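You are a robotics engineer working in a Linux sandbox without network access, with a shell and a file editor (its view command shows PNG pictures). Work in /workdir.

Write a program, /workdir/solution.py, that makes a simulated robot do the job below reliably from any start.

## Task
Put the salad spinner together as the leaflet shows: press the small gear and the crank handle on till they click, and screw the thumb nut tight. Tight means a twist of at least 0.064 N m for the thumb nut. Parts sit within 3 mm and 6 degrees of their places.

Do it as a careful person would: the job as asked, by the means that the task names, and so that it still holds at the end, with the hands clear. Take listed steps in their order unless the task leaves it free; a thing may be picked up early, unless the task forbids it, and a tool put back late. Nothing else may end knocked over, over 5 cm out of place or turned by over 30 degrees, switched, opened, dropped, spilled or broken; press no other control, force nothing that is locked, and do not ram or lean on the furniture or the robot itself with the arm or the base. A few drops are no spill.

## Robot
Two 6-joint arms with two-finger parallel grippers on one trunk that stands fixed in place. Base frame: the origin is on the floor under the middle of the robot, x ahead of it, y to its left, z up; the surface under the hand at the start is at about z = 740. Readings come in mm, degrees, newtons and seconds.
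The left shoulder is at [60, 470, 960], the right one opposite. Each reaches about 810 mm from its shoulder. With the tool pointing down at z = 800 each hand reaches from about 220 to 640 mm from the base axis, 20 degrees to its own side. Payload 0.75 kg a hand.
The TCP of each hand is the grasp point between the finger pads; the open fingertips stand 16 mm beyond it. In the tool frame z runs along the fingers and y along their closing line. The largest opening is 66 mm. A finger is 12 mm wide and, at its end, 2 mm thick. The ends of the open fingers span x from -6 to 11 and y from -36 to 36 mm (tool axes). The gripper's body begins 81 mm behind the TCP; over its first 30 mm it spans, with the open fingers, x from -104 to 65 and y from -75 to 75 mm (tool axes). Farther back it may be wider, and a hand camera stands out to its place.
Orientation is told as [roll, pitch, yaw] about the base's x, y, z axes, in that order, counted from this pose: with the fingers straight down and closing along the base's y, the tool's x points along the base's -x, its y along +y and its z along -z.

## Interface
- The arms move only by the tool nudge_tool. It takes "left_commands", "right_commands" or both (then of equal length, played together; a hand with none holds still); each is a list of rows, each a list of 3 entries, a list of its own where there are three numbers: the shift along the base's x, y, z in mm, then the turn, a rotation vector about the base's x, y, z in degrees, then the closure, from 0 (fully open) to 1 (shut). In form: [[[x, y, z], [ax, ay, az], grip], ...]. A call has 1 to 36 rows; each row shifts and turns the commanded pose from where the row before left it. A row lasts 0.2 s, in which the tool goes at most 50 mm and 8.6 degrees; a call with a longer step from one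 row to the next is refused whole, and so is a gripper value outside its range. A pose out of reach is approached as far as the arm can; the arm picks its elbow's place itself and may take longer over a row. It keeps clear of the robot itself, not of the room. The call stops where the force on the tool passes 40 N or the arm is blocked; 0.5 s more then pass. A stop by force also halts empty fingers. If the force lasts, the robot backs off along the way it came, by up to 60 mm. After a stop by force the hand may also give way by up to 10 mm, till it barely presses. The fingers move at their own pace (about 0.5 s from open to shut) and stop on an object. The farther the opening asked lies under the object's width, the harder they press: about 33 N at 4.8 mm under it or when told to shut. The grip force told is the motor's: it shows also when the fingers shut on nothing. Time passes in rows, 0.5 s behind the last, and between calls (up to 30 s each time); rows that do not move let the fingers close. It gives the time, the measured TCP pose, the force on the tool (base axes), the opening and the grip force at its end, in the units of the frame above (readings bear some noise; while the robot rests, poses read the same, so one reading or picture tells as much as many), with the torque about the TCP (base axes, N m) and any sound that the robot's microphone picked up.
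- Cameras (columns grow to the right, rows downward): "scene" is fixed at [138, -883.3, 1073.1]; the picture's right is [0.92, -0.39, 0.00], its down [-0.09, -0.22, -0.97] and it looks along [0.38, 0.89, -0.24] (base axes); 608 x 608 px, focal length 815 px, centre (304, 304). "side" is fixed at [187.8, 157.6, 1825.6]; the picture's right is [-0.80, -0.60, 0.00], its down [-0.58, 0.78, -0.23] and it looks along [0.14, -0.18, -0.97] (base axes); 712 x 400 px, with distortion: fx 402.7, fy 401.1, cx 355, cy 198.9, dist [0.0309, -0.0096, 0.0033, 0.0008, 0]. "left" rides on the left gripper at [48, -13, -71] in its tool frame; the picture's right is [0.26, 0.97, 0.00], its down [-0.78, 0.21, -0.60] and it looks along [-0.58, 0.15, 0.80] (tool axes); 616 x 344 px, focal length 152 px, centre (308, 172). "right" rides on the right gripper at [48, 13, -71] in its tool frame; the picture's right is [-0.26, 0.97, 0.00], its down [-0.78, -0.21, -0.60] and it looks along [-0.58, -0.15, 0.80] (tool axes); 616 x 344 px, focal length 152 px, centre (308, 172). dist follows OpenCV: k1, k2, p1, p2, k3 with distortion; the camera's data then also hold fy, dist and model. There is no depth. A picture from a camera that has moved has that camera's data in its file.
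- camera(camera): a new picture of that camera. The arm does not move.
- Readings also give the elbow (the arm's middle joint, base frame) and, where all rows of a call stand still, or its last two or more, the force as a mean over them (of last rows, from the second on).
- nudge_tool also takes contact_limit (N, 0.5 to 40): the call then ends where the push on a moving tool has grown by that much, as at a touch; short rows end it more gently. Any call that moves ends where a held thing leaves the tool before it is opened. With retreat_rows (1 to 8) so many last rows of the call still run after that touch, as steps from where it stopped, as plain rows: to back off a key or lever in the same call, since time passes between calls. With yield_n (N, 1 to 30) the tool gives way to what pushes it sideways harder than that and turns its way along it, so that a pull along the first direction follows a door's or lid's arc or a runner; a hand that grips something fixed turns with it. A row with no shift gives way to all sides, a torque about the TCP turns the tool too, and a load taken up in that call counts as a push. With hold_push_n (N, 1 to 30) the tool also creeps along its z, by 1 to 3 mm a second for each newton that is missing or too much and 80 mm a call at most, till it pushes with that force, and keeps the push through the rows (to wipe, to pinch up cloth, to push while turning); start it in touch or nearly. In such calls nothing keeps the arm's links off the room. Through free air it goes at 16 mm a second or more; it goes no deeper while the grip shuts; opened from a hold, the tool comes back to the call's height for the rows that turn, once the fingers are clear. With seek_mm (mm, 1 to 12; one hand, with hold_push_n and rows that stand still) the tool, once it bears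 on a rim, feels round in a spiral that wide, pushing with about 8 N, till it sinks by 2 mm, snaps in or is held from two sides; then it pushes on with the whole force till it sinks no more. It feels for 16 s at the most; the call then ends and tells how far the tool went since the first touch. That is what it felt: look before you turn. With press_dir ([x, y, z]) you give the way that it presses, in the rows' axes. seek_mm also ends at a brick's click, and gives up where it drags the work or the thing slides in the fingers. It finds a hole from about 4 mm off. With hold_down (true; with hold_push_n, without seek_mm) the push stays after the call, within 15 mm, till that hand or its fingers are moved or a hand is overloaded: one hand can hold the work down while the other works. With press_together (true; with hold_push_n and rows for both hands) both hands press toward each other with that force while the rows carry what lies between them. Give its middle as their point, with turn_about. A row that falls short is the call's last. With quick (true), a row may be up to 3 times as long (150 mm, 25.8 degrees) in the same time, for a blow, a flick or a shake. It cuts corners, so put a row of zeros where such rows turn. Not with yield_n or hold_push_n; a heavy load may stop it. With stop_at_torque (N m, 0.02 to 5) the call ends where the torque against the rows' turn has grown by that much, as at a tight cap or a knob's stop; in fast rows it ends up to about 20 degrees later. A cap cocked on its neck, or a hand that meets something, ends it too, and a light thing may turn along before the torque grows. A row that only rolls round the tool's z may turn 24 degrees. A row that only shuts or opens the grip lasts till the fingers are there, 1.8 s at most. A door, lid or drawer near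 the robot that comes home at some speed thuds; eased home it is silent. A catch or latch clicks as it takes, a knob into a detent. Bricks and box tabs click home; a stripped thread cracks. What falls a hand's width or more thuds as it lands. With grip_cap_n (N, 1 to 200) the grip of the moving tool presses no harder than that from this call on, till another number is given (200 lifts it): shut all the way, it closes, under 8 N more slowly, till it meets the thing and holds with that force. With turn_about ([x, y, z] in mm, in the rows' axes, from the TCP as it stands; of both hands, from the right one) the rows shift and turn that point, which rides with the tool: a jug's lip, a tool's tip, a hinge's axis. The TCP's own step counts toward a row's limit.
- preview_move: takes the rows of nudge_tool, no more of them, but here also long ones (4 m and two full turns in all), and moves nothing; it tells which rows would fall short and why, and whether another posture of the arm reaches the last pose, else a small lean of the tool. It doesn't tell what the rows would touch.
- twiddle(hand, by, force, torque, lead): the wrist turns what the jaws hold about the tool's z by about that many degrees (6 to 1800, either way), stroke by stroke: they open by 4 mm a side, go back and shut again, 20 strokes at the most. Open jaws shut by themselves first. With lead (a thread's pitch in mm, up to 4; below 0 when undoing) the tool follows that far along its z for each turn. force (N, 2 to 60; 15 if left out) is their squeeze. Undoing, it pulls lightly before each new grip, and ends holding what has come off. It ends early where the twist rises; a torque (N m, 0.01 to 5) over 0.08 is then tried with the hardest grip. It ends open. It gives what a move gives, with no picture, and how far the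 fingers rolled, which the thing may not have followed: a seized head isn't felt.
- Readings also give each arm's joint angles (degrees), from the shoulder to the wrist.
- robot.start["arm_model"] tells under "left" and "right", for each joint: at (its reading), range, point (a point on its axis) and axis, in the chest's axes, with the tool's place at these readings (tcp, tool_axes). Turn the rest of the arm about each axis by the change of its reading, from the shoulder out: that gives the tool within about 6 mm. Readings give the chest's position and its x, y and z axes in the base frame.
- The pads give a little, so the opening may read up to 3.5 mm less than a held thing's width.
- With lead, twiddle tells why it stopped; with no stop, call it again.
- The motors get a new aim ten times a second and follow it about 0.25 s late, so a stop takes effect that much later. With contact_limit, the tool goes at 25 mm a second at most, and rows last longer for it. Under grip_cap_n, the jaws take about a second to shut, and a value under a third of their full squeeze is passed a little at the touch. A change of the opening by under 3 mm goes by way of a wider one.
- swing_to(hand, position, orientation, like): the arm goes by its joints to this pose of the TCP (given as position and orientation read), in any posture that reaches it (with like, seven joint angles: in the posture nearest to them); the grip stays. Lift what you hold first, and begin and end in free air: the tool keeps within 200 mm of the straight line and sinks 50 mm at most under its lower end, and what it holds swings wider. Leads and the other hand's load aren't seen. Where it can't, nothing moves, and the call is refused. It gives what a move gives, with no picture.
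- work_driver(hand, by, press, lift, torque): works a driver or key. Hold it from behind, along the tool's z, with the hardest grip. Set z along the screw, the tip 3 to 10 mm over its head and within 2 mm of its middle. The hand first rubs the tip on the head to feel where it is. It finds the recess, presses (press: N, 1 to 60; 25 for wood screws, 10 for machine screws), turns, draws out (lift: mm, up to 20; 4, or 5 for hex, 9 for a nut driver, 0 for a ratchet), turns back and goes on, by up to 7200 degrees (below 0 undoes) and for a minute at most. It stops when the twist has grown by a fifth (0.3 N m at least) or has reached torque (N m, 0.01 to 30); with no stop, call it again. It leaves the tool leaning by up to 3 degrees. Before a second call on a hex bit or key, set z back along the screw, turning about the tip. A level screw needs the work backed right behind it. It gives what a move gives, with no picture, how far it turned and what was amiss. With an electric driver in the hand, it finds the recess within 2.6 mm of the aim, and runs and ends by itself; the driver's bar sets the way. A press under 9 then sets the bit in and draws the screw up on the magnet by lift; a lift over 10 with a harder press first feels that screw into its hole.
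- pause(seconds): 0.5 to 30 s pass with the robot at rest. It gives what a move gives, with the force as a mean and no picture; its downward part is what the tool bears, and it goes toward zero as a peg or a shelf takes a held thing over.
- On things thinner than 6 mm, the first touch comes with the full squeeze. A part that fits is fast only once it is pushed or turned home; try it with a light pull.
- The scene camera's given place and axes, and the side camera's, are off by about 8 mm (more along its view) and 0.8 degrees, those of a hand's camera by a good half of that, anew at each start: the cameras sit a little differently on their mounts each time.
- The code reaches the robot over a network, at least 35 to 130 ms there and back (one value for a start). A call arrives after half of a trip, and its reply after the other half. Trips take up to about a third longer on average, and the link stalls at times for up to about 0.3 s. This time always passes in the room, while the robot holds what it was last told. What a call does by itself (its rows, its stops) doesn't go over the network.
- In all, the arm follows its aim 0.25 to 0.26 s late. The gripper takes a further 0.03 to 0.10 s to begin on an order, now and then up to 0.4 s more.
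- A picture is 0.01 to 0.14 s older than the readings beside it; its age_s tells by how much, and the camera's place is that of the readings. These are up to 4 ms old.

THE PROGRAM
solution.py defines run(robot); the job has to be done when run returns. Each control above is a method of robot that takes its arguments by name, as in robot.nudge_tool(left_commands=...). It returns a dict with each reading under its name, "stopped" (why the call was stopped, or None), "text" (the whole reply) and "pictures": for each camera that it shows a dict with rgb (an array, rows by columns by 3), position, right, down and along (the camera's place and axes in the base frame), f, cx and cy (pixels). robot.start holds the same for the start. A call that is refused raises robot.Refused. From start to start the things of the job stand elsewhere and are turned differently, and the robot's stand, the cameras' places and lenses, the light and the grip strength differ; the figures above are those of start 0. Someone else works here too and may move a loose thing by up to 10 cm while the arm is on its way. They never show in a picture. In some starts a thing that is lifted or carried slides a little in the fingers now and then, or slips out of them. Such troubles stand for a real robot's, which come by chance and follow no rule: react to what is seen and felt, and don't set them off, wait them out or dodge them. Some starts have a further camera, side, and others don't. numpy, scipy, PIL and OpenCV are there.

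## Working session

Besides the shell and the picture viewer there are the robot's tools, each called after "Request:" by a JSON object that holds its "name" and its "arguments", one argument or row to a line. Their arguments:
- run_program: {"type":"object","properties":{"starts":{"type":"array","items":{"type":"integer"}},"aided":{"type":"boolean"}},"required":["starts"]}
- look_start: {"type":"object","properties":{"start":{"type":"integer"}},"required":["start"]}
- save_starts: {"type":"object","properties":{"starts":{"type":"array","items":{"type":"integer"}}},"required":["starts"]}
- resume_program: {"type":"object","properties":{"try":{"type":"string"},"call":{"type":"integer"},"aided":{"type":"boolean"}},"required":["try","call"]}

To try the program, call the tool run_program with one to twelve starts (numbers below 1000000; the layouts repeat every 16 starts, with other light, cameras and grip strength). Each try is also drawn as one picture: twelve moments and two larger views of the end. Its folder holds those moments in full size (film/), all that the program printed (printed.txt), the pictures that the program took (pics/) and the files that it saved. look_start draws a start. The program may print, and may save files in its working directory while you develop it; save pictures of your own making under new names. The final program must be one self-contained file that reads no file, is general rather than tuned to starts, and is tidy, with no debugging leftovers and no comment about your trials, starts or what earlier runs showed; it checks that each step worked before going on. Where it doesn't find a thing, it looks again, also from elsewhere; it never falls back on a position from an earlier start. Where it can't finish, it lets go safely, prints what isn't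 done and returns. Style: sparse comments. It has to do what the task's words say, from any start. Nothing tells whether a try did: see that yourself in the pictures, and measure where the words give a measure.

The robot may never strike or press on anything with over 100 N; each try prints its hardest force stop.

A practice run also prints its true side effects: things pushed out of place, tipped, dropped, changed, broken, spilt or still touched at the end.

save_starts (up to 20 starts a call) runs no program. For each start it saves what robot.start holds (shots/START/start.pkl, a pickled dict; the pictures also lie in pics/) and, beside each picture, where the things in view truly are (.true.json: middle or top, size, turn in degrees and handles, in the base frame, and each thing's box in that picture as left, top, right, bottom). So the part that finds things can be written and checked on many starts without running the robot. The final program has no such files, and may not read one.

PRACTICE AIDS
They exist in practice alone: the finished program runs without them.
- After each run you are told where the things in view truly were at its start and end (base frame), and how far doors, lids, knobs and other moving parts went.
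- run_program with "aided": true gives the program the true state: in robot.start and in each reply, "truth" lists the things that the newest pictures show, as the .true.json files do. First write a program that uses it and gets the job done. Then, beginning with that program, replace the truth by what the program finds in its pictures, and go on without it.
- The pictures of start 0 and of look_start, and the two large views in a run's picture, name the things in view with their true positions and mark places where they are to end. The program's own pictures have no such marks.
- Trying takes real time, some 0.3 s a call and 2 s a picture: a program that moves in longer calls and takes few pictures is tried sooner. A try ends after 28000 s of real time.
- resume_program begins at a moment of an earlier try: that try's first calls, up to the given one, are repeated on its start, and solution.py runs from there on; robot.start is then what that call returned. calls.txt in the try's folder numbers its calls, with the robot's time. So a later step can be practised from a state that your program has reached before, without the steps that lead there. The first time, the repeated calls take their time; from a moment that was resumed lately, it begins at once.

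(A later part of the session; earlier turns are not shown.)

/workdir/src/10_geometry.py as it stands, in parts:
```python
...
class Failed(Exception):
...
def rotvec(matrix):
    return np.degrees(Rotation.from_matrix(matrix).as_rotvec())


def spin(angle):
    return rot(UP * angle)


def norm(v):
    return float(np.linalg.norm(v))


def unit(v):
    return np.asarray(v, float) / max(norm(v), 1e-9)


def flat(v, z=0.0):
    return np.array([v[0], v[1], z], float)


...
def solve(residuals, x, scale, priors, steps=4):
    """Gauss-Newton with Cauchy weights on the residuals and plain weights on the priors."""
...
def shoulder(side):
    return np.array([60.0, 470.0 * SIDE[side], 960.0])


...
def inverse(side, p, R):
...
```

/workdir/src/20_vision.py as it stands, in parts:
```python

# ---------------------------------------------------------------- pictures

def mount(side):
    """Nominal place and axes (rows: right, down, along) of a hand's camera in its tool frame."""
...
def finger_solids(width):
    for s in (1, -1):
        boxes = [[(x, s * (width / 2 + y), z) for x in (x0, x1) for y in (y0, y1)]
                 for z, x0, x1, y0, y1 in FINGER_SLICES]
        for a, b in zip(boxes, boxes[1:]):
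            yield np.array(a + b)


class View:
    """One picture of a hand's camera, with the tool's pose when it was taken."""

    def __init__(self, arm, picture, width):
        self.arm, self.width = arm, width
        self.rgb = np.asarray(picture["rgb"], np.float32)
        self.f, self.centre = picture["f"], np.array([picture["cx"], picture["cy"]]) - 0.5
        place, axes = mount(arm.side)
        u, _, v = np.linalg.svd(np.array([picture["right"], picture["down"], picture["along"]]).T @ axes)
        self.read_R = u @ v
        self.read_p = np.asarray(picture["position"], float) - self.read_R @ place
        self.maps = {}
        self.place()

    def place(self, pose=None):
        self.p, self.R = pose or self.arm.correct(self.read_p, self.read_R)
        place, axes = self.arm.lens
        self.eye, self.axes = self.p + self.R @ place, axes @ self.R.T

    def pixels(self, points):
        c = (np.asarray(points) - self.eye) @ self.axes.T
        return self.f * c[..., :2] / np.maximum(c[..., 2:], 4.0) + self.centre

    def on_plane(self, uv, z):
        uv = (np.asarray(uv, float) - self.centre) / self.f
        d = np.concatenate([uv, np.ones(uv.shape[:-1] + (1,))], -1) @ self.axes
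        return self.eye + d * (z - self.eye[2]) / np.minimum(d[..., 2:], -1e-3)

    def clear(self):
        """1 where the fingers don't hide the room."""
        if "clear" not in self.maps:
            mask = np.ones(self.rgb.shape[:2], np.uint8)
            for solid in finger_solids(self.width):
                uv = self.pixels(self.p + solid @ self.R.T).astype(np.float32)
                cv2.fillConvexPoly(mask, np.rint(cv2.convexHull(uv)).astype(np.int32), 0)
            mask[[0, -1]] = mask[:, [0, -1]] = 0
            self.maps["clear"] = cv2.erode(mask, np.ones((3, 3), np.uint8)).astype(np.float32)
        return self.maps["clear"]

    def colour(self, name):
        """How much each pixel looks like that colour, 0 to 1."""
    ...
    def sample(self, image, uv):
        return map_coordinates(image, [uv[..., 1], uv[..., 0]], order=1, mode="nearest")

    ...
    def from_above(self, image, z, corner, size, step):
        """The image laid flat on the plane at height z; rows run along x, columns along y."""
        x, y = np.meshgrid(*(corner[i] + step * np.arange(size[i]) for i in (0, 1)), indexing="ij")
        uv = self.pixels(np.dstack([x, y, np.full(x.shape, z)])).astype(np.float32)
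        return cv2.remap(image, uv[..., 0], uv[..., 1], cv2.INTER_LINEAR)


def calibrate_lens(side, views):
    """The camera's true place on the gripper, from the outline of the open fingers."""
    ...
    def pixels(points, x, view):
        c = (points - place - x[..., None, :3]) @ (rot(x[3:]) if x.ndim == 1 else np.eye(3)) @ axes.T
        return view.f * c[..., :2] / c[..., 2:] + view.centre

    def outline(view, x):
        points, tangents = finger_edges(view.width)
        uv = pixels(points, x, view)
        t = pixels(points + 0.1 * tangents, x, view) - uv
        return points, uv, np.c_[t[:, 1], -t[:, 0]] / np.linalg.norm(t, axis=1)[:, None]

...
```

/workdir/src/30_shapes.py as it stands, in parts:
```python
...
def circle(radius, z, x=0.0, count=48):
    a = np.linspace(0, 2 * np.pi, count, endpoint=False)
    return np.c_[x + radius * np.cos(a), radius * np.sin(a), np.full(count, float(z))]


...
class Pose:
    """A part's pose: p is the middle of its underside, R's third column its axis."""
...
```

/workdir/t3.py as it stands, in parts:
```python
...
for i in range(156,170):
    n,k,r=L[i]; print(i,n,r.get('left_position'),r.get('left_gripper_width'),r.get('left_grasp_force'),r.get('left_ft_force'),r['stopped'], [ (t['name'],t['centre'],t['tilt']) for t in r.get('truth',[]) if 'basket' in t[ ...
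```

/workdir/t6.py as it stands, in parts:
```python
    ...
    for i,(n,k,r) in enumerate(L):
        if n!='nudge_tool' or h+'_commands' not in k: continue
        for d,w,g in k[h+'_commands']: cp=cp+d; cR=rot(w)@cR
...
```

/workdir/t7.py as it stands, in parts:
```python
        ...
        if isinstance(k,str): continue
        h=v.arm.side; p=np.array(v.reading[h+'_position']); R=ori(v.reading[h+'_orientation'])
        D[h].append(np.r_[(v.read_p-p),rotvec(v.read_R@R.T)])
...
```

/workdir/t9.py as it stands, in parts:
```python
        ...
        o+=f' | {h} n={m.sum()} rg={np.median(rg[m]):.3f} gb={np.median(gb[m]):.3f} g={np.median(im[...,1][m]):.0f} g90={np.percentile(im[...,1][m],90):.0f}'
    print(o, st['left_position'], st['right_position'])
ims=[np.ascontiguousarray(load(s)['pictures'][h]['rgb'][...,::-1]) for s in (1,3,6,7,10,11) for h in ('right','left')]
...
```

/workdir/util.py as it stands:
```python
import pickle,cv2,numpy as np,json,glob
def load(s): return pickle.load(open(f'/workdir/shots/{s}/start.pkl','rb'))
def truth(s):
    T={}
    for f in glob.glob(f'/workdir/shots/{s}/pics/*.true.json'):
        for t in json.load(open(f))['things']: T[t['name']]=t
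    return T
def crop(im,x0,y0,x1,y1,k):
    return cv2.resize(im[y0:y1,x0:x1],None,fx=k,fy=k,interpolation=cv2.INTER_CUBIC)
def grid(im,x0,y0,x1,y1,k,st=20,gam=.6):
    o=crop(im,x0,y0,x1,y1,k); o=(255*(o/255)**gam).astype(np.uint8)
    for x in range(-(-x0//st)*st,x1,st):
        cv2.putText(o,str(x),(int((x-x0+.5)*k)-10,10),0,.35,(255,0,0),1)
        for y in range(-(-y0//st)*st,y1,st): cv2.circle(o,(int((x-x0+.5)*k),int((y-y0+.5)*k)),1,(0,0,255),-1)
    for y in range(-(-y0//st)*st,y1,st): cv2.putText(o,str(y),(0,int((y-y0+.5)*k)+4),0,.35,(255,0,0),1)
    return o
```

View /workdir/v/a.png

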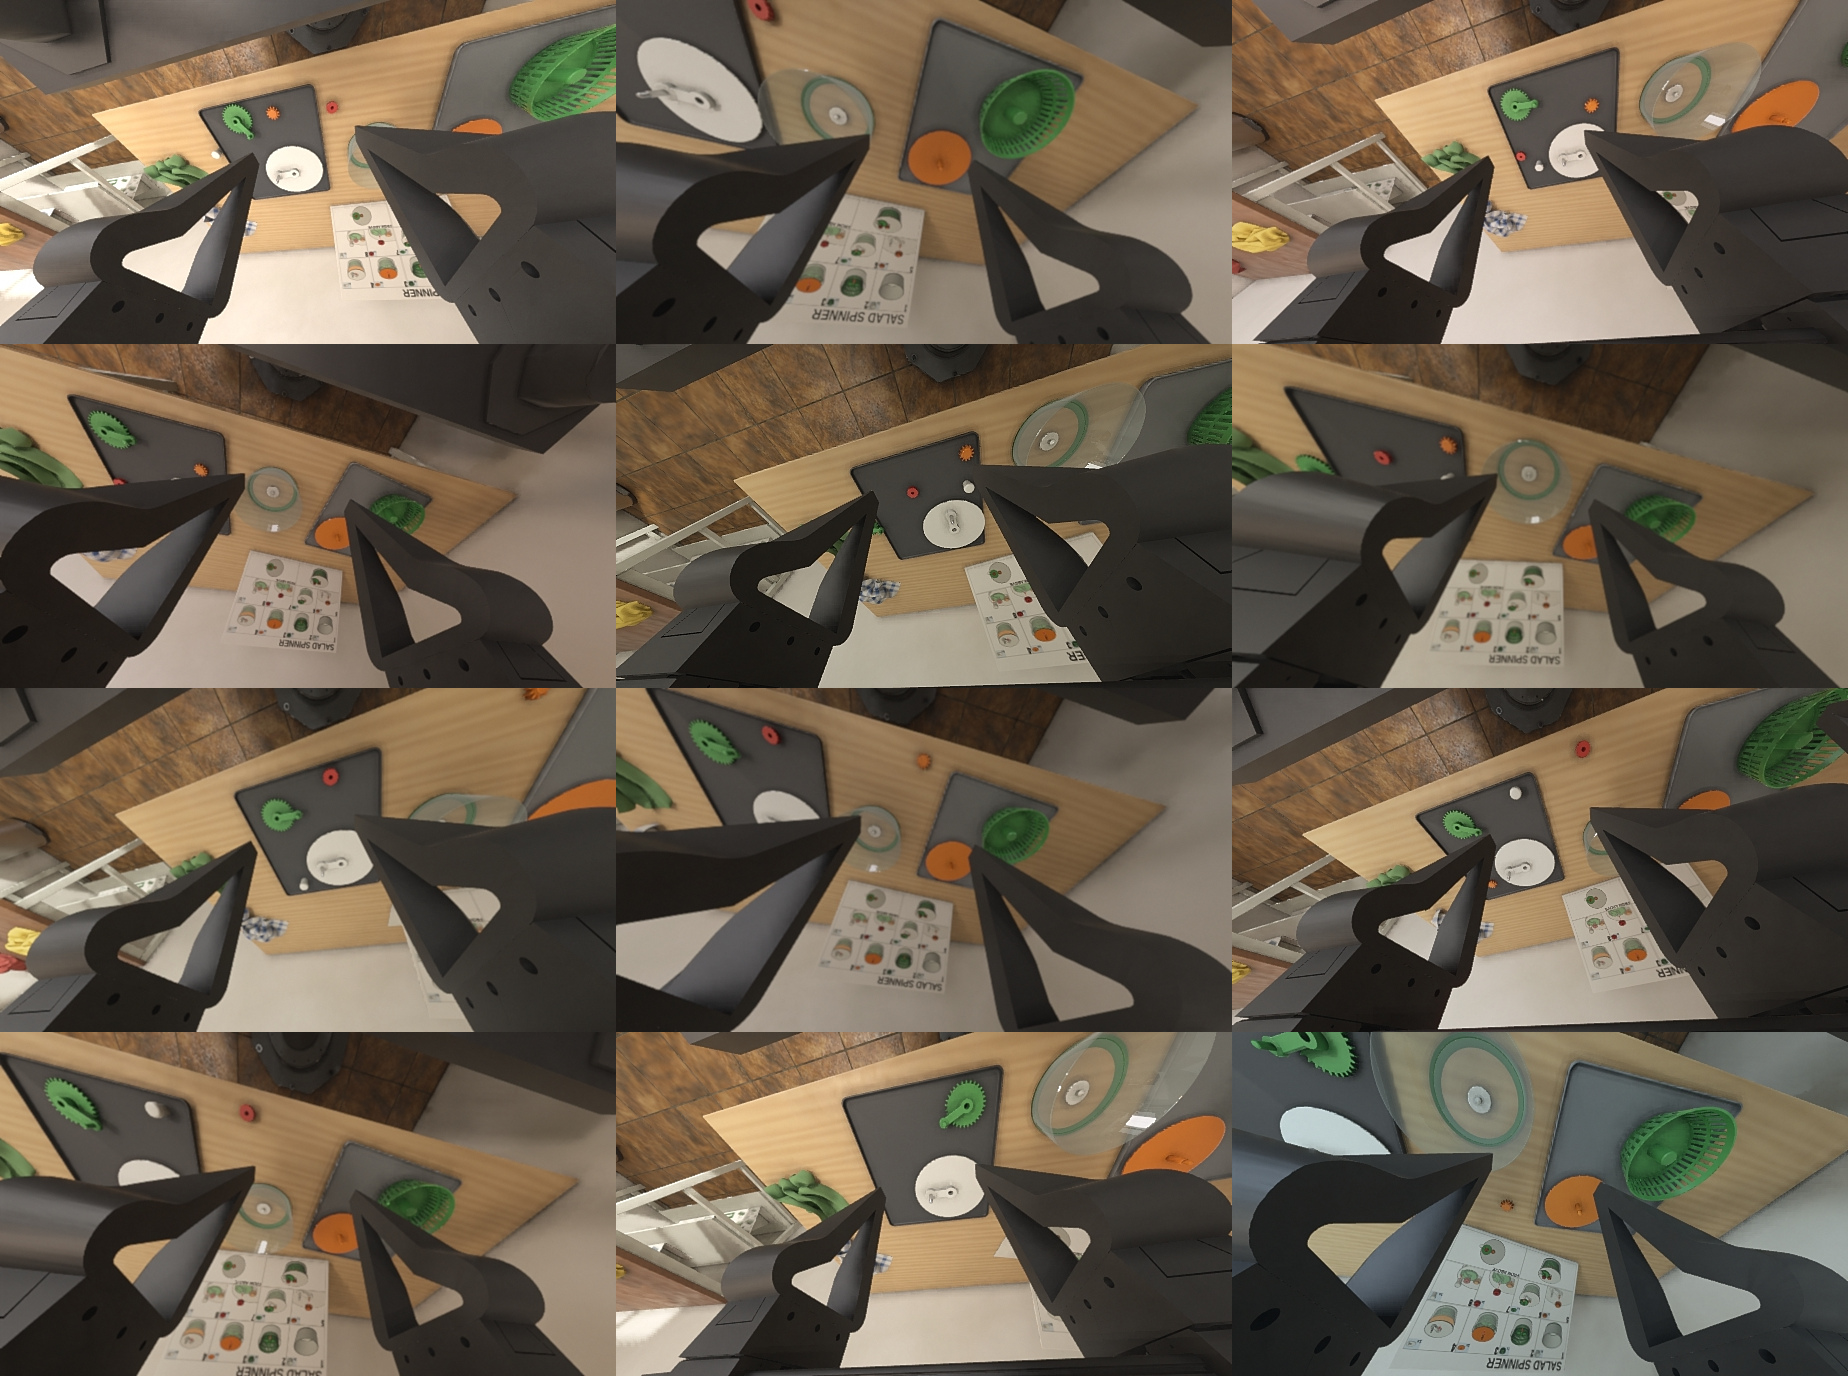

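```bash
cd /workdir && python3 - <<'E'
s=open('src/20_vision.py').read()
old=s[s.index('class View:'):s.index('    def pixels(self, points):')]
new='''class View:
    """One picture of a hand's camera, with the pose that the arm read for its tool."""

    def __init__(self, arm, picture, width):
        self.arm, self.width = arm, width
        self.rgb = np.asarray(picture["rgb"], np.float32)
        self.f, self.centre = picture["f"], np.array([picture["cx"], picture["cy"]]) - 0.5
        place, axes = mount(arm.side)
        u, _, v = np.linalg.svd(np.array([picture["right"], picture["down"], picture["along"]]).T @ axes)
        self.read = np.asarray(picture["position"], float) - u @ v @ place - arm.bias, u @ v
        self.hidden, self.maps = [], {}
        self.place()

    def place(self):
        self.p, self.R = self.arm.forward(inverse(self.arm.side, *self.read))
        place, axes = self.arm.lens
        self.eye, self.axes = self.p + self.R @ place, axes @ self.R.T
        return self

    def hide(self, solids):
        self.hidden = list(solids)
        self.maps.pop("clear", None)

'''
s=s.replace(old,new)
s=s.replace('''        """1 where the fingers don't hide the room."""''','''        """1 where neither the fingers nor what they hold hide the room."""''')
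s=s.replace('''            for solid in finger_solids(self.width):
                uv = self.pixels(self.p + solid @ self.R.T).astype(np.float32)
''','''            for solid in [self.p + s @ self.R.T for s in finger_solids(self.width)] + self.hidden:
                uv = self.pixels(solid).astype(np.float32)
''')
s=s.replace('''            mask[[0, -1]] = mask[:, [0, -1]] = 0
''','''            mask[0] = mask[-50:] = mask[:, [0, -1]] = 0
''')
s+='''

def white_balance(view):
    """Channel gains that give the table top its usual colour."""
    top = view.from_above(view.rgb * view.clear()[..., None], TABLE, (260, -550), (100, 275), 4.0).reshape(-1, 3) + 5
    ratios = np.log(top[:, :2] / top[:, 1:])
    usual = middle = np.array([0.22, 0.35])
    for radius in (0.17, 0.1, 0.07):
        wood = (np.linalg.norm(ratios - middle, axis=1) < radius) & (top[:, 1] > 60)
        if wood.sum() < 200:
            return np.ones(3)
        middle = np.median(ratios[wood], 0)
    return np.exp([usual[0] - middle[0], 0, middle[1] - usual[1]]) * 130 / np.median(top[wood, 1])
'''
open('src/20_vision.py','w').write(s)
E
cat > src/35_find.py <<'E'


# ---------------------------------------------------------------- finding parts

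# radius and height of the round face that shows best from above
FACES = {"bowl": (74, 2), "basket": (78, 62), "disc": (79, 8), "lid": (91, 9),
         "wheel": (35, 6), "gear": (14, 8), "nut": (13.5, 10), "handle": (12, 20)}
WORKTOP = np.array([[225.0, -640.0], [715.0, 640.0]])


def round_mask(radius, size):
    return (np.hypot(*np.ogrid[-size:size + 1, -size:size + 1]) <= radius).astype(np.float32)


def candidates(view, name, base, near=None, within=None):
    """Places on the plane at height base where a round patch has the part's colour and size."""
    radius, level = FACES[name]
    step = 2.0 if radius < 40 else 4.0
    low, high = WORKTOP if near is None else (near[:2] - within, near[:2] + within)
    corner, size = low - radius - 20, ((high - low + 2 * radius + 40) / step).astype(int)
    clear = view.from_above(view.clear(), base + level, corner, size, step)
    like = view.from_above(view.colour(SHAPES[name].colour), base + level, corner, size, step) * clear
    band = lambda a, b: round_mask(b / step, int(b / step) + 1) - round_mask(a / step, int(b / step) + 1)
    bands = (band(61, 74), band(25, 55)) if name == "bowl" else (band(-1, radius), band(radius + 4, radius + 14))
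    (inside, seen), (outside, _) = (
        [cv2.filter2D(m, -1, k / k.sum(), borderType=cv2.BORDER_CONSTANT) for m in (like, clear)] for k in bands)
    score = (inside / (seen + 0.02) - outside / (_ + 0.02)) * (np.minimum(seen, _) > (0.7 if radius < 40 else 0.4))
    found = []
    for _ in range(4):
        i = np.array(np.unravel_index(np.argmax(score), score.shape))
        if score[tuple(i)] < 0.25:
            break
        if np.all(corner + i * step > low) and np.all(corner + i * step < high):
            found.append((np.r_[corner + i * step, base], float(score[tuple(i)])))
        cv2.circle(score, (int(i[1]), int(i[0])), int(1.5 * radius / step), 0, -1)
    return found


def best_turn(view, pose, colour, inside, outside, angles):
    """The pose turned about its axis so that the inside points show the colour and the others don't."""
    def mean(points, R):
        uv = view.pixels(pose.p + points @ R.T)
        seen = view.sample(view.clear(), uv)
        return np.sum(view.sample(view.colour(colour), uv) * seen), np.sum(seen)

    def contrast(R):
        (a, m), (b, n) = mean(inside, R), mean(outside, R)
        return (a / m - b / n) * min(m / len(inside) * 1.5, 1) if min(m, n) > 1 else 0.0

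    scores = [contrast(pose.R @ spin(a)) for a in angles]
    return Pose(pose.p, pose.R @ spin(angles[int(np.argmax(scores))]), pose.support, pose.count), max(scores)


def with_turn(view, name, pose):
    """Finds how the part is turned, for those where it shows."""
    if name == "wheel":
        arm = np.array([(x, y, 22) for x in range(30, 56, 3) for y in (-4, 0, 4)] + [(PIN, 0, z) for z in range(22, 37)])
        return best_turn(view, pose, "green", arm, np.vstack([arm @ spin(a).T for a in (-30, 30)]), range(0, 360, 2))[0]
    if name == "gear":
        tips = np.vstack([circle(r, 10, count=12) for r in (13, 14, 15)])
        return best_turn(view, pose, "orange", tips, tips @ spin(15).T, range(0, 30, 3))[0]
    return pose


def detect(view, name, base=TABLE + 2, near=None, within=None, avoid=()):
    """The best fit of the part in the picture, or None."""
    best = None
    for p, score in candidates(view, name, base, near, within):
        if any(norm(flat(p - c)) < r for c, r in avoid):
            continue
        big = FACES[name][0] > 40
        pose = fit(SHAPES[name], [view], with_turn(view, name, Pose(p)), (8, 4, 2, 1.5) if big else (4, 2, 1.5),
                   (30, 30, 3), 3.0 if big else 0.7, 3.0 if name in ("wheel", "gear") else 0.01)
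        pose.score = score * pose.support
        if pose.support > 0.5 and abs(pose.p[2] - base) < 22 and (best is None or pose.score > best.score):
            best = pose
    return best
E
cat > dev.py <<'E'
import glob,pickle,json,sys,time
exec(''.join(open(f).read() for f in sorted(glob.glob('/workdir/src/[123]*.py'))))
from util import load,truth,crop
np.set_printoptions(precision=2,suppress=True,linewidth=200)
class FakeArm:
    def __init__(s,side): s.side=side; s.lens=mount(side); s.gain=np.ones(3); s.bias=np.zeros(3); s.offset=np.zeros(6)
    def forward(s,q): return forward(s.side,q+s.offset)
def start_view(s,h):
    st=load(s); a=FakeArm(h); v=View(a,st['pictures'][h],st[h+'_gripper_width'])
    a.lens=calibrate_lens(h,[v]); v.place(); v.maps={}; a.gain=white_balance(v); v.maps={}
    return v
def views_of(run,start):
    L=pickle.load(open(f'/workdir/runs/{run}/log.pkl','rb')); st=load(start); last=st
    arms={h:FakeArm(h) for h in SIDE}; V={}
    for h in SIDE: V[h]=View(arms[h],st['pictures'][h],st[h+'_gripper_width'])
    for i,(n,k,r) in enumerate(L):
        if 'left_position' in r: last=r
        if n=='camera' and k['camera'] in SIDE:
            h=k['camera']; V[i]=View(arms[h],r['pictures'][h],last[h+'_gripper_width']); V[i].reading=last
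    for h in SIDE:
        o=[v for v in V.values() if v.arm.side==h and v.width>60][:4]
        arms[h].lens=calibrate_lens(h,o); V[h].place(); V[h].maps={}; arms[h].gain=white_balance(V[h])
    for v in V.values(): v.place(); v.maps={}
    return V,arms
def draw(view,shape,pose,size=440,half=None,gam=.8,text=''):
    E=shape.outline(view,pose.p,pose.R,1.5)
    U=np.vstack([e[1] for e in E]) if E else view.pixels(pose.p)[None]
    c=(U.min(0)+U.max(0))/2; half=half or max(np.ptp(U,axis=0).max()*.58,15); k=size/2/half
    o=cv2.warpAffine(np.ascontiguousarray(view.rgb[...,::-1]),np.array([[k,0,size/2-k*c[0]],[0,k,size/2-k*c[1]]]),(size,size),flags=cv2.INTER_CUBIC)
    o=(255*(np.clip(o,0,255)/255)**gam).astype(np.uint8)
    for u in U: cv2.circle(o,tuple(np.rint(((u-c)*k+size/2)*16).astype(int)),12,(255,0,255),-1,cv2.LINE_AA,4)
    if text: cv2.putText(o,text,(3,13),0,.42,(0,255,255),1,cv2.LINE_AA)
    return o
def sheet(ims,n=3,name='a'):
    ims=list(ims)
    while len(ims)%n: ims.append(np.zeros_like(ims[0]))
    cv2.imwrite(f'/workdir/v/{name}.png',np.vstack([np.hstack(ims[i:i+n]) for i in range(0,len(ims),n)]))
E
cat > t10.py <<'E'
from dev import *
import os
ims=[]
if not os.path.exists('sv.pkl'):
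    pickle.dump({(s,h):(lambda v:(v.arm.lens,v.arm.gain))(start_view(s,h)) for s in range(16) for h in SIDE},open('sv.pkl','wb'))
SV=pickle.load(open('sv.pkl','rb'))
for s in range(16):
    T={k.split()[1]:v for k,v in truth(s).items()}
    for h in SIDE:
        st=load(s); a=FakeArm(h); a.lens,a.gain=SV[s,h]; v=View(a,st['pictures'][h],st[h+'_gripper_width']); o=f'{s:2d} {h[0]}'; t=time.time(); av=[]
        for n in FACES:
            f=detect(v,n,avoid=av if n=='handle' else ())
            if f is None: o+=f' {n[:3]} -'; continue
            if n in('bowl','lid'): av.append((f.p,90))
            e=norm(f.p[:2]-T[n]['centre'][:2]) if n in T else -1
            o+=f' {n[:3]} {e:.0f}/{f.score:.2f}'+('!!' if e>45 else '')
            if e>45: ims.append(draw(v,SHAPES[n],f,240,text=f'{s}{h[0]} {n} {f.score:.2f} {f.support:.2f}'))
        print(o,round(time.time()-t,1))
if ims: sheet(ims,8)
E
python3 t10.py
```

```text
 0 l bow - bas 22/0.75 dis 23/0.93 lid 43/0.61 whe - gea 19/0.54 nut 16/0.78 han 25/0.65 1.6
 0 r bow 10/0.48 bas - dis 10/0.94 lid 11/0.84 whe 19/0.68 gea 8/0.66 nut 9/0.93 han 8/0.86 1.9
 1 l bow 7/0.58 bas 3/0.83 dis 3/0.95 lid 16/0.75 whe - gea - nut 12/0.53 han - 1.7
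 1 r bow - bas - dis - lid 20/0.93 whe 29/0.65 gea 14/0.48 nut 8/0.86 han 329/0.37!! 1.2
 2 l bow 25/0.56 bas 8/0.60 dis 18/0.93 lid 41/0.83 whe - gea 24/0.64 nut - han - 1.3
 2 r bow - bas - dis - lid 4/0.88 whe 8/0.46 gea 8/0.69 nut 6/0.90 han 6/0.56 1.2
 3 l bow 2/0.53 bas 9/0.66 dis 7/0.89 lid - whe 14/0.69 gea 2/0.69 nut - han - 1.4
 3 r bow 10/0.52 bas - dis 21/0.90 lid 5/0.94 whe 7/0.74 gea 8/0.50 nut 10/0.82 han 6/0.82 1.3
 4 l bow 12/0.77 bas - dis 19/0.79 lid 19/0.45 whe - gea 16/0.66 nut 19/0.83 han 17/0.66 1.5
 4 r bow 14/0.64 bas - dis - lid 7/0.93 whe 11/0.63 gea - nut 4/0.95 han 5/0.92 1.1
 5 l bow 18/0.67 bas 15/0.39 dis 20/0.80 lid - whe 26/0.68 gea 7/0.60 nut 18/0.96 han 28/0.61 1.4
 5 r bow - bas - dis - lid 34/0.89 whe 38/0.55 gea 28/0.72 nut 24/0.89 han 28/0.67 1.5
 6 l bow 11/0.55 bas - dis 23/0.91 lid - whe - gea - nut 16/0.66 han - 1.5
 6 r bow 9/0.51 bas - dis - lid 11/0.90 whe - gea 9/0.61 nut 13/0.76 han 10/0.88 1.1
 7 l bow 17/0.45 bas 22/0.50 dis 22/0.86 lid 27/0.73 whe 17/0.73 gea - nut 18/0.75 han - 1.7
 7 r bow - bas - dis - lid 20/0.88 whe 2/0.71 gea - nut 11/0.96 han 21/0.71 1.3
 8 l bow 24/0.27 bas 48/0.64!! dis 28/0.92 lid - whe - gea 32/0.63 nut - han - 1.4
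 8 r bow 6/0.40 bas - dis 19/0.90 lid 19/0.69 whe 33/0.67 gea 21/0.75 nut 38/0.74 han 33/0.68 1.6
 9 l bow 14/0.50 bas 9/0.62 dis 5/0.94 lid 37/0.82 whe 32/0.55 gea - nut 20/0.71 han 27/0.71 1.6
 9 r bow - bas - dis - lid 7/0.93 whe 6/0.69 gea 2/0.78 nut 14/0.89 han 11/0.95 1.4
10 l bow 31/0.57 bas 29/0.37 dis 45/0.52 lid - whe - gea - nut 23/0.77 han 27/0.51 1.4
10 r bow - bas - dis - lid 25/0.89 whe 51/0.58!! gea - nut 38/0.85 han 33/0.76 1.3
11 l bow 4/0.91 bas 18/0.67 dis 17/0.94 lid - whe - gea 19/0.62 nut - han - 1.8
11 r bow 18/0.59 bas - dis 36/0.90 lid 4/0.92 whe 16/0.67 gea - nut - han - 1.1
12 l bow 8/0.56 bas 4/0.54 dis 6/0.93 lid 11/0.53 whe 10/0.56 gea 6/0.55 nut - han - 1.3
12 r bow - bas - dis - lid 6/0.93 whe 7/0.67 gea - nut 16/0.71 han - 0.8
13 l bow 8/0.55 bas 13/0.60 dis 10/0.92 lid 9/0.46 whe 14/0.70 gea 6/0.52 nut - han 3/0.42 1.4
13 r bow - bas - dis 32/0.47 lid 17/0.95 whe 24/0.71 gea 16/0.49 nut 22/0.64 han 16/0.96 1.4
14 l bow 11/0.57 bas - dis 43/0.40 lid - whe 22/0.62 gea - nut 26/0.55 han - 1.3
14 r bow 12/0.51 bas - dis - lid 11/0.94 whe 22/0.74 gea 11/0.50 nut 12/0.77 han - 1.3
15 l bow 21/0.37 bas 21/0.67 dis 23/0.94 lid 23/0.87 whe - gea 31/0.57 nut 19/0.86 han 22/0.62 1.8
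15 r bow 28/0.43 bas - dis 40/0.74 lid 19/0.93 whe 20/0.40 gea - nut - han 28/0.60 1.4
```

```bash
cd /workdir && cat > src/40_arm.py <<'E'


# ---------------------------------------------------------------- the arms

PLAY = np.array([0.17, 0.7, 0.27, 0.15, 0.12, 0.1])  # degrees that friction holds each joint back
STIFFNESS = 4.0  # N m per degree, shoulder and elbow
REACH = 592.0  # shoulder to wrist, with the elbow still a little bent
OPEN = 66.0


class Link:
    """The robot, its latest readings and what its microphone has picked up."""

    def __init__(self, robot):
        self.robot, self.reading, self.heard = robot, robot.start, ""

    def call(self, name, **arguments):
        reply = getattr(self.robot, name)(**arguments)
        if "clock" in reply:
            self.reading = reply
        self.heard += " ".join(line for line in reply["text"].lower().splitlines() if "sound" in line)
        return reply


class Arm:
    """Poses are true ones: the joints' readings plus the offsets that the pictures have shown."""

    def __init__(self, link, side):
        self.link, self.side, self.shoulder = link, side, shoulder(side)
        self.offset, self.lead, self.bias = np.zeros(6), np.zeros(6), np.zeros(3)
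        self.lens, self.gain = mount(side), np.ones(3)
        self.closure, self.holds, self.held = 0.0, None, None

    def read(self, name):
        return np.asarray(self.link.reading[f"{self.side}_{name}"], float)

    @property
    def joints(self):
        R = Rotation.from_euler("xyz", self.read("orientation"), degrees=True).as_matrix() @ DOWN
        return inverse(self.side, self.read("position"), R)

    @property
    def pose(self):
        return self.forward(self.joints)

    @property
    def width(self):
        return float(self.read("gripper_width"))

    def forward(self, q):
        return forward(self.side, q + self.offset)

    def inverse(self, p, R):
        return inverse(self.side, p, R) - self.offset

    def stretch(self, p, R):
        return norm(p - 200 * R[:, 2] - self.shoulder)

    def drawn_in(self, p, R):
        """The nearest place at that height which is in reach."""
        wrist = p - 200 * R[:, 2] - self.shoulder
        return p - unit(flat(wrist)) * max(0.0, norm(wrist[:2]) - np.sqrt(REACH ** 2 - wrist[2] ** 2))

    def look(self):
        return View(self, self.link.call("camera", camera=self.side)["pictures"][self.side], self.width)

    def send(self, path):
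        """Commands these joint angles, one row each."""
        poses = [forward(self.side, q) for q in [self.joints + self.lead, *path]]
        rows = []
        for (p0, R0), (p1, R1) in zip(poses, poses[1:]):
            shift, turn = p1 - p0, rotvec(R1 @ R0.T)
            parts = int(max(norm(shift) / 48, norm(turn) / 8.4)) + 1
            rows += [[(shift / parts).tolist(), (turn / parts).tolist(), self.closure]] * parts
        for i in range(0, len(rows), 36):
            stopped = self.link.call("nudge_tool", **{f"{self.side}_commands": rows[i:i + 36]})["stopped"]
            if stopped:
                self.lead = np.zeros(6)
                return stopped
        self.lead = path[-1] - self.joints
        return None

    def move(self, p, R=None, step=30.0):
        """A straight move, with each joint's command leading it by its play."""
        (p0, R0), start = self.pose, self.joints
        change = self.inverse(p, R0 if R is None else R) - start
        count = int(max(norm(p - p0) / step, np.abs(change).max() / 6.5)) + 1
        last, lead, way, path = start, np.clip(self.lead, -PLAY, PLAY), np.zeros(6), []
        for t in np.arange(1, count + 1) / count:
            q = self.inverse(p0 + (p - p0) * t, self.forward(start + change * t)[1])
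            way = np.where(np.abs(q - last) > 0.04 / count, np.sign(q - last), way)
            lead = np.where(way != 0, way * PLAY, lead * 0.7)
            path.append(q + lead)
            last = q
        stopped = self.send(path)
        if not stopped:
            self.lead = np.where((self.joints - start) * way > 0.1, way * PLAY, np.clip(self.lead, -PLAY, PLAY))
        return stopped

    def settle(self, p, R, tolerance=0.7, step=30.0):
        """Moves there, and corrects until the readings agree."""
        for i in range(7):
            p0, R0 = self.pose
            askew = norm(rotvec(R @ R0.T)) > 0.8
            if norm((p - p0)[:2]) < tolerance and abs(p[2] - p0[2]) < 1.5 * tolerance and (i or not askew):
                return None
            stopped = self.move(p, R if askew or not i else None, step)
            if stopped:
                return stopped
        return None

    def travel(self, p, R, height, step=35.0):
        """Up to that height, across, and down to the pose."""
        p0, R0 = self.pose
        legs = [(flat(p0, height), R0)] if p0[2] < height - 8 else []
        legs += [(flat(p, height), R)] if p[2] < height - 8 else []
        for q, Q in [(self.drawn_in(*leg), leg[1]) for leg in legs] + [(p, R)]:
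            if self.move(q, Q, step):
                raise Failed(f"the {self.side} arm met something on its way")

    def grip(self, width):
        self.closure = float(np.clip(1 - width / OPEN, 0, 1))
        self.link.call("nudge_tool", **{f"{self.side}_commands": [[[0, 0, 0], [0, 0, 0], self.closure]] * 2})

    def push(self, z, force, step=2.0, line=None):
        """Goes straight down to height z; where it is blocked it presses with up to that force.

        The shoulder and elbow lead by what an upright force bends them, so nothing is dragged sideways.
        """
        start, R = line or self.pose
        load = 0.0
        for _ in range(60):
            p, q = self.pose[0], self.joints
            if p[2] < z + 0.4:
                break
            change = self.inverse(flat(start, max(p[2] - step, z)), R) - q
            lever = [p[2] - self.forward(q + 0.01 * d)[0][2] for d in np.eye(6)] * np.array([0, 1, 1, 0, 0, 0])
            bend = np.degrees(lever) * 0.1 * load / STIFFNESS
            if self.send([q + change + np.sign(change) * (np.abs(change) > 0.03) * PLAY + bend]):
                break
            sunk = p[2] - self.pose[0][2]
            if sunk < min(0.3 * step, 0.5):
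                if load >= force:
                    break
                load, step = min(load + 4.0, force), min(step, 2.0)
            elif sunk > 0.7 * step:
                load = max(load - 8.0, 0.0)
        reached = self.pose[0][2]
        if load:
            self.send([self.joints])
        self.lead = np.clip(self.lead, -PLAY, PLAY)
        return reached

    def part_pose(self):
        p, R = self.pose
        return Pose(p + R @ self.held.p, R @ self.held.R)

    def tool_pose(self, p, R):
        """The tool's pose that brings the held part to this pose."""
        tool = R @ self.held.R.T
        return p - tool @ self.held.p, tool


class Calibration:
    """Finds the joints' offsets from round parts that lie level, at a known height, and are seen more than once."""

    def __init__(self, arms):
        self.arms, self.sightings = list(arms), []

    def add(self, view, name, pose, height, group):
        pose = fit(SHAPES[name], [view], pose, (3, 2, 1.5), (50, 50, 50), 20.0)
        if pose.support < 0.8 or pose.count < 60:
            return
        spread = np.linalg.inv(pose.info)[:5, :5] * 0.7 + np.diag([0.5, 0.5, 0.7, 0.2, 0.2]) ** 2
        self.sightings.append((view.arm, inverse(view.arm.side, *view.read), view.R.T @ (pose.p - view.p),
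                               view.R.T @ pose.R[:, 2], np.linalg.cholesky(np.linalg.inv(spread)).T, height, group))

    def update(self):
        groups = list({s[-1]: 0 for s in self.sightings})

        def seen(x):
            for arm, q, p, axis, weight, height, group in self.sightings:
                tool_p, tool_R = forward(arm.side, q + x[:12].reshape(2, 6)[self.arms.index(arm)])
                yield tool_p + tool_R @ p, np.degrees(tool_R @ axis), weight, height, groups.index(group)

        def misses(x):
            return np.concatenate([weight @ np.r_[p - flat(x[12 + 2 * i:], height), -axis[1], axis[0]]
                                   for p, axis, weight, height, i in seen(x)])

        if not groups:
            return
        x = np.concatenate([arm.offset for arm in self.arms])
        x = np.concatenate([x] + [np.median([s[0][:2] for s in seen(x) if s[-1] == i], 0) for i in range(len(groups))])
        usual = np.tile([0.9, 1.0, 1.5, 2.2, 2.2, 2.5], 2)
        for scale in (8.0, 2.0):
            x, _ = solve(misses, x, scale, lambda v: v[:12] / usual, steps=3)
        for arm, offset in zip(self.arms, x[:12].reshape(2, 6)):
            arm.offset = offset
E
python3 - <<'E'
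import pickle
L=pickle.load(open('/workdir/runs/008_start0/log.pkl','rb'))
ks=set()
for n,k,r in L:
    ks|=set(r)
    for l in r['text'].splitlines():
        if not l.startswith(('left','right','chest','clock','taken')): print(n,l[:200])
print(ks)
E
```

```text
nudge_tool stops so far: 1, the hardest at 40 N
nudge_tool stopped in row 1 (right hand): the force on the tool passed its limit at 40 N (the readings are from after the stop); the commanded pose is now the measured one
nudge_tool stops so far: 1, the hardest at 40 N
nudge_tool stops so far: 1, the hardest at 40 N
nudge_tool stops so far: 1, the hardest at 40 N
nudge_tool stops so far: 1, the hardest at 40 N
nudge_tool stops so far: 1, the hardest at 40 N
nudge_tool stops so far: 1, the hardest at 40 N
nudge_tool stops so far: 1, the hardest at 40 N
nudge_tool stops so far: 1, the hardest at 40 N
nudge_tool stops so far: 1, the hardest at 40 N
nudge_tool stops so far: 1, the hardest at 40 N
nudge_tool stops so far: 1, the hardest at 40 N
nudge_tool stops so far: 1, the hardest at 40 N
nudge_tool stops so far: 1, the hardest at 40 N
nudge_tool stops so far: 1, the hardest at 40 N
nudge_tool stops so far: 1, the hardest at 40 N
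nudge_tool stops so far: 1, the hardest at 40 N
nudge_tool stops so far: 1, the hardest at 40 N
nudge_tool stops so far: 1, the hardest at 40 N
nudge_tool stops so far: 1, the hardest at 40 N
nudge_tool stops so far: 1, the hardest at 40 N
nudge_tool stops so far: 1, the hardest at 40 N
nudge_tool stops so far: 1, the hardest at 40 N
nudge_tool stops so far: 1, the hardest at 40 N
nudge_tool stops so far: 1, the hardest at 40 N
nudge_tool stops so far: 1, the hardest at 40 N
nudge_tool stops so far: 1, the hardest at 40 N
nudge_tool stops so far: 1, the hardest at 40 N
nudge_tool stops so far: 1, the hardest at 40 N
nudge_tool stops so far: 1, the hardest at 40 N
nudge_tool stops so far: 1, the hardest at 40 N
nudge_tool stops so far: 1, the hardest at 40 N
nudge_tool stops so far: 1, the hardest at 40 N
nudge_tool stops so far: 1, the hardest at 40 N
nudge_tool stops so far: 1, the hardest at 40 N
nudge_tool stops so far: 1, the hardest at 40 N
nudge_tool stops so far: 1, the hardest at 40 N
nudge_tool stops so far: 1, the hardest at 40 N
nudge_tool stops so far: 1, the hardest at 40 N
nudge_tool stops so far: 1, the hardest at 40 N
nudge_tool stops so far: 1, the hardest at 40 N
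nudge_tool stops so far: 1, the hardest at 40 N
nudge_tool stops so far: 1, the hardest at 40 N
nudge_tool stops so far: 1, the hardest at 40 N
nudge_tool stops so far: 1, the hardest at 40 N
nudge_tool stops so far: 1, the hardest at 40 N
nudge_tool stops so far: 1, the hardest at 40 N
nudge_tool stops so far: 1, the hardest at 40 N
nudge_tool stops so far: 1, the hardest at 40 N
nudge_tool stops so far: 1, the hardest at 40 N
nudge_tool stops so far: 1, the hardest at 40 N
nudge_tool stops so far: 1, the hardest at 40 N
nudge_tool stops so far: 1, the hardest at 40 N
nudge_tool stops so far: 1, the hardest at 40 N
nudge_tool stops so far: 1, the hardest at 40 N
nudge_tool stops so far: 1, the hardest at 40 N
nudge_tool stops so far: 1, the hardest at 40 N
nudge_tool stops so far: 1, the hardest at 40 N
nudge_tool stops so far: 1, the hardest at 40 N
nudge_tool stops so far: 1, the hardest at 40 N
nudge_tool stops so far: 1, the hardest at 40 N
nudge_tool stops so far: 1, the hardest at 40 N
nudge_tool stops so far: 1, the hardest at 40 N
nudge_tool stops so far: 1, the hardest at 40 N
nudge_tool stops so far: 1, the hardest at 40 N
nudge_tool stops so far: 1, the hardest at 40 N
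nudge_tool stops so far: 1, the hardest at 40 N
nudge_tool stops so far: 1, the hardest at 40 N
nudge_tool stops so far: 1, the hardest at 40 N
nudge_tool stops so far: 1, the hardest at 40 N
nudge_tool stops so far: 1, the hardest at 40 N
nudge_tool stops so far: 1, the hardest at 40 N
nudge_tool stops so far: 1, the hardest at 40 N
nudge_tool stops so far: 1, the hardest at 40 N
nudge_tool stops so far: 1, the hardest at 40 N
nudge_tool stops so far: 1, the hardest at 40 N
nudge_tool stops so far: 1, the hardest at 40 N
nudge_tool stops so far: 1, the hardest at 40 N
nudge_tool stops so far: 1, the hardest at 40 N
nudge_tool stops so far: 1, the hardest at 40 N
nudge_tool stops so far: 1, the hardest at 40 N
nudge_tool stops so far: 1, the hardest at 40 N
nudge_tool stops so far: 1, the hardest at 40 N
nudge_tool stops so far: 1, the hardest at 40 N
nudge_tool stops so far: 1, the hardest at 40 N
nudge_tool stops so far: 1, the hardest at 40 N
nudge_tool stops so far: 1, the hardest at 40 N
nudge_tool stops so far: 1, the hardest at 40 N
nudge_tool stops so far: 1, the hardest at 40 N
nudge_tool stops so far: 1, the hardest at 40 N
nudge_tool stops so far: 1, the hardest at 40 N
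nudge_tool stops so far: 1, the hardest at 40 N
nudge_tool stops so far: 1, the hardest at 40 N
nudge_tool stops so far: 1, the hardest at 40 N
nudge_tool stops so far: 1, the hardest at 40 N
nudge_tool stops so far: 1, the hardest at 40 N
nudge_tool stops so far: 1, the hardest at 40 N
nudge_tool stops so far: 1, the hardest at 40 N
nudge_tool stops so far: 1, the hardest at 40 N
nudge_tool stops so far: 1, the hardest at 40 N
nudge_tool stops so far: 1, the hardest at 40 N
nudge_tool stops so far: 2, the hardest at 40 N
nudge_tool stopped in row 1 (left hand): the force on the tool passed its limit at 40 N (the readings are from after the stop); the commanded pose is now the measured one
nudge_tool stops so far: 2, the hardest at 40 N
nudge_tool stops so far: 2, the hardest at 40 N
nudge_tool stops so far: 2, the hardest at 40 N
nudge_tool stops so far: 2, the hardest at 40 N
nudge_tool stops so far: 2, the hardest at 40 N
nudge_tool stops so far: 2, the hardest at 40 N
nudge_tool stops so far: 2, the hardest at 40 N
nudge_tool stops so far: 2, the hardest at 40 N
nudge_tool stops so far: 2, the hardest at 40 N
nudge_tool stops so far: 2, the hardest at 40 N
nudge_tool stops so far: 2, the hardest at 40 N
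nudge_tool stops so far: 2, the hardest at 40 N
nudge_tool stops so far: 2, the hardest at 40 N
nudge_tool stops so far: 2, the hardest at 40 N
nudge_tool stops so far: 2, the hardest at 40 N
nudge_tool stops so far: 2, the hardest at 40 N
nudge_tool stops so far: 2, the hardest at 40 N
nudge_tool stops so far: 2, the hardest at 40 N
nudge_tool stops so far: 2, the hardest at 40 N
nudge_tool stops so far: 2, the hardest at 40 N
nudge_tool stops so far: 2, the hardest at 40 N
nudge_tool stops so far: 2, the hardest at 40 N
nudge_tool stops so far: 2, the hardest at 40 N
nudge_tool stops so far: 2, the hardest at 40 N
nudge_tool stops so far: 2, the hardest at 40 N
nudge_tool stops so far: 2, the hardest at 40 N
nudge_tool stops so far: 2, the hardest at 40 N
nudge_tool stops so far: 2, the hardest at 40 N
nudge_tool stops so far: 2, the hardest at 40 N
nudge_tool stops so far: 2, the hardest at 40 N
{'left_position', 'right_elbow', 'left_grasp_force', 'stops so far', "right joints allow a turn about the tool's z of", 'right_grasp_force', 'right_ft_force', "left joints allow a turn about the tool's z of", 'chest axes', 'truth', 'taken', 'stopped in row 1 (right hand)', 'right_position', 'stopped', 'text', 'stopped in row 1 (left hand)', 'clock', 'left_torque', 'left_joint angles', 'right_orientation', 'left_elbow', 'right_joint angles', 'left_mean force', 'left hand out of reach, approached as far as the arm can', 'left_orientation', 'right_torque', 'right_gripper_width', 'chest position', 'pictures', 'left_ft_force', 'left_gripper_width', 'right_mean force'}
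```

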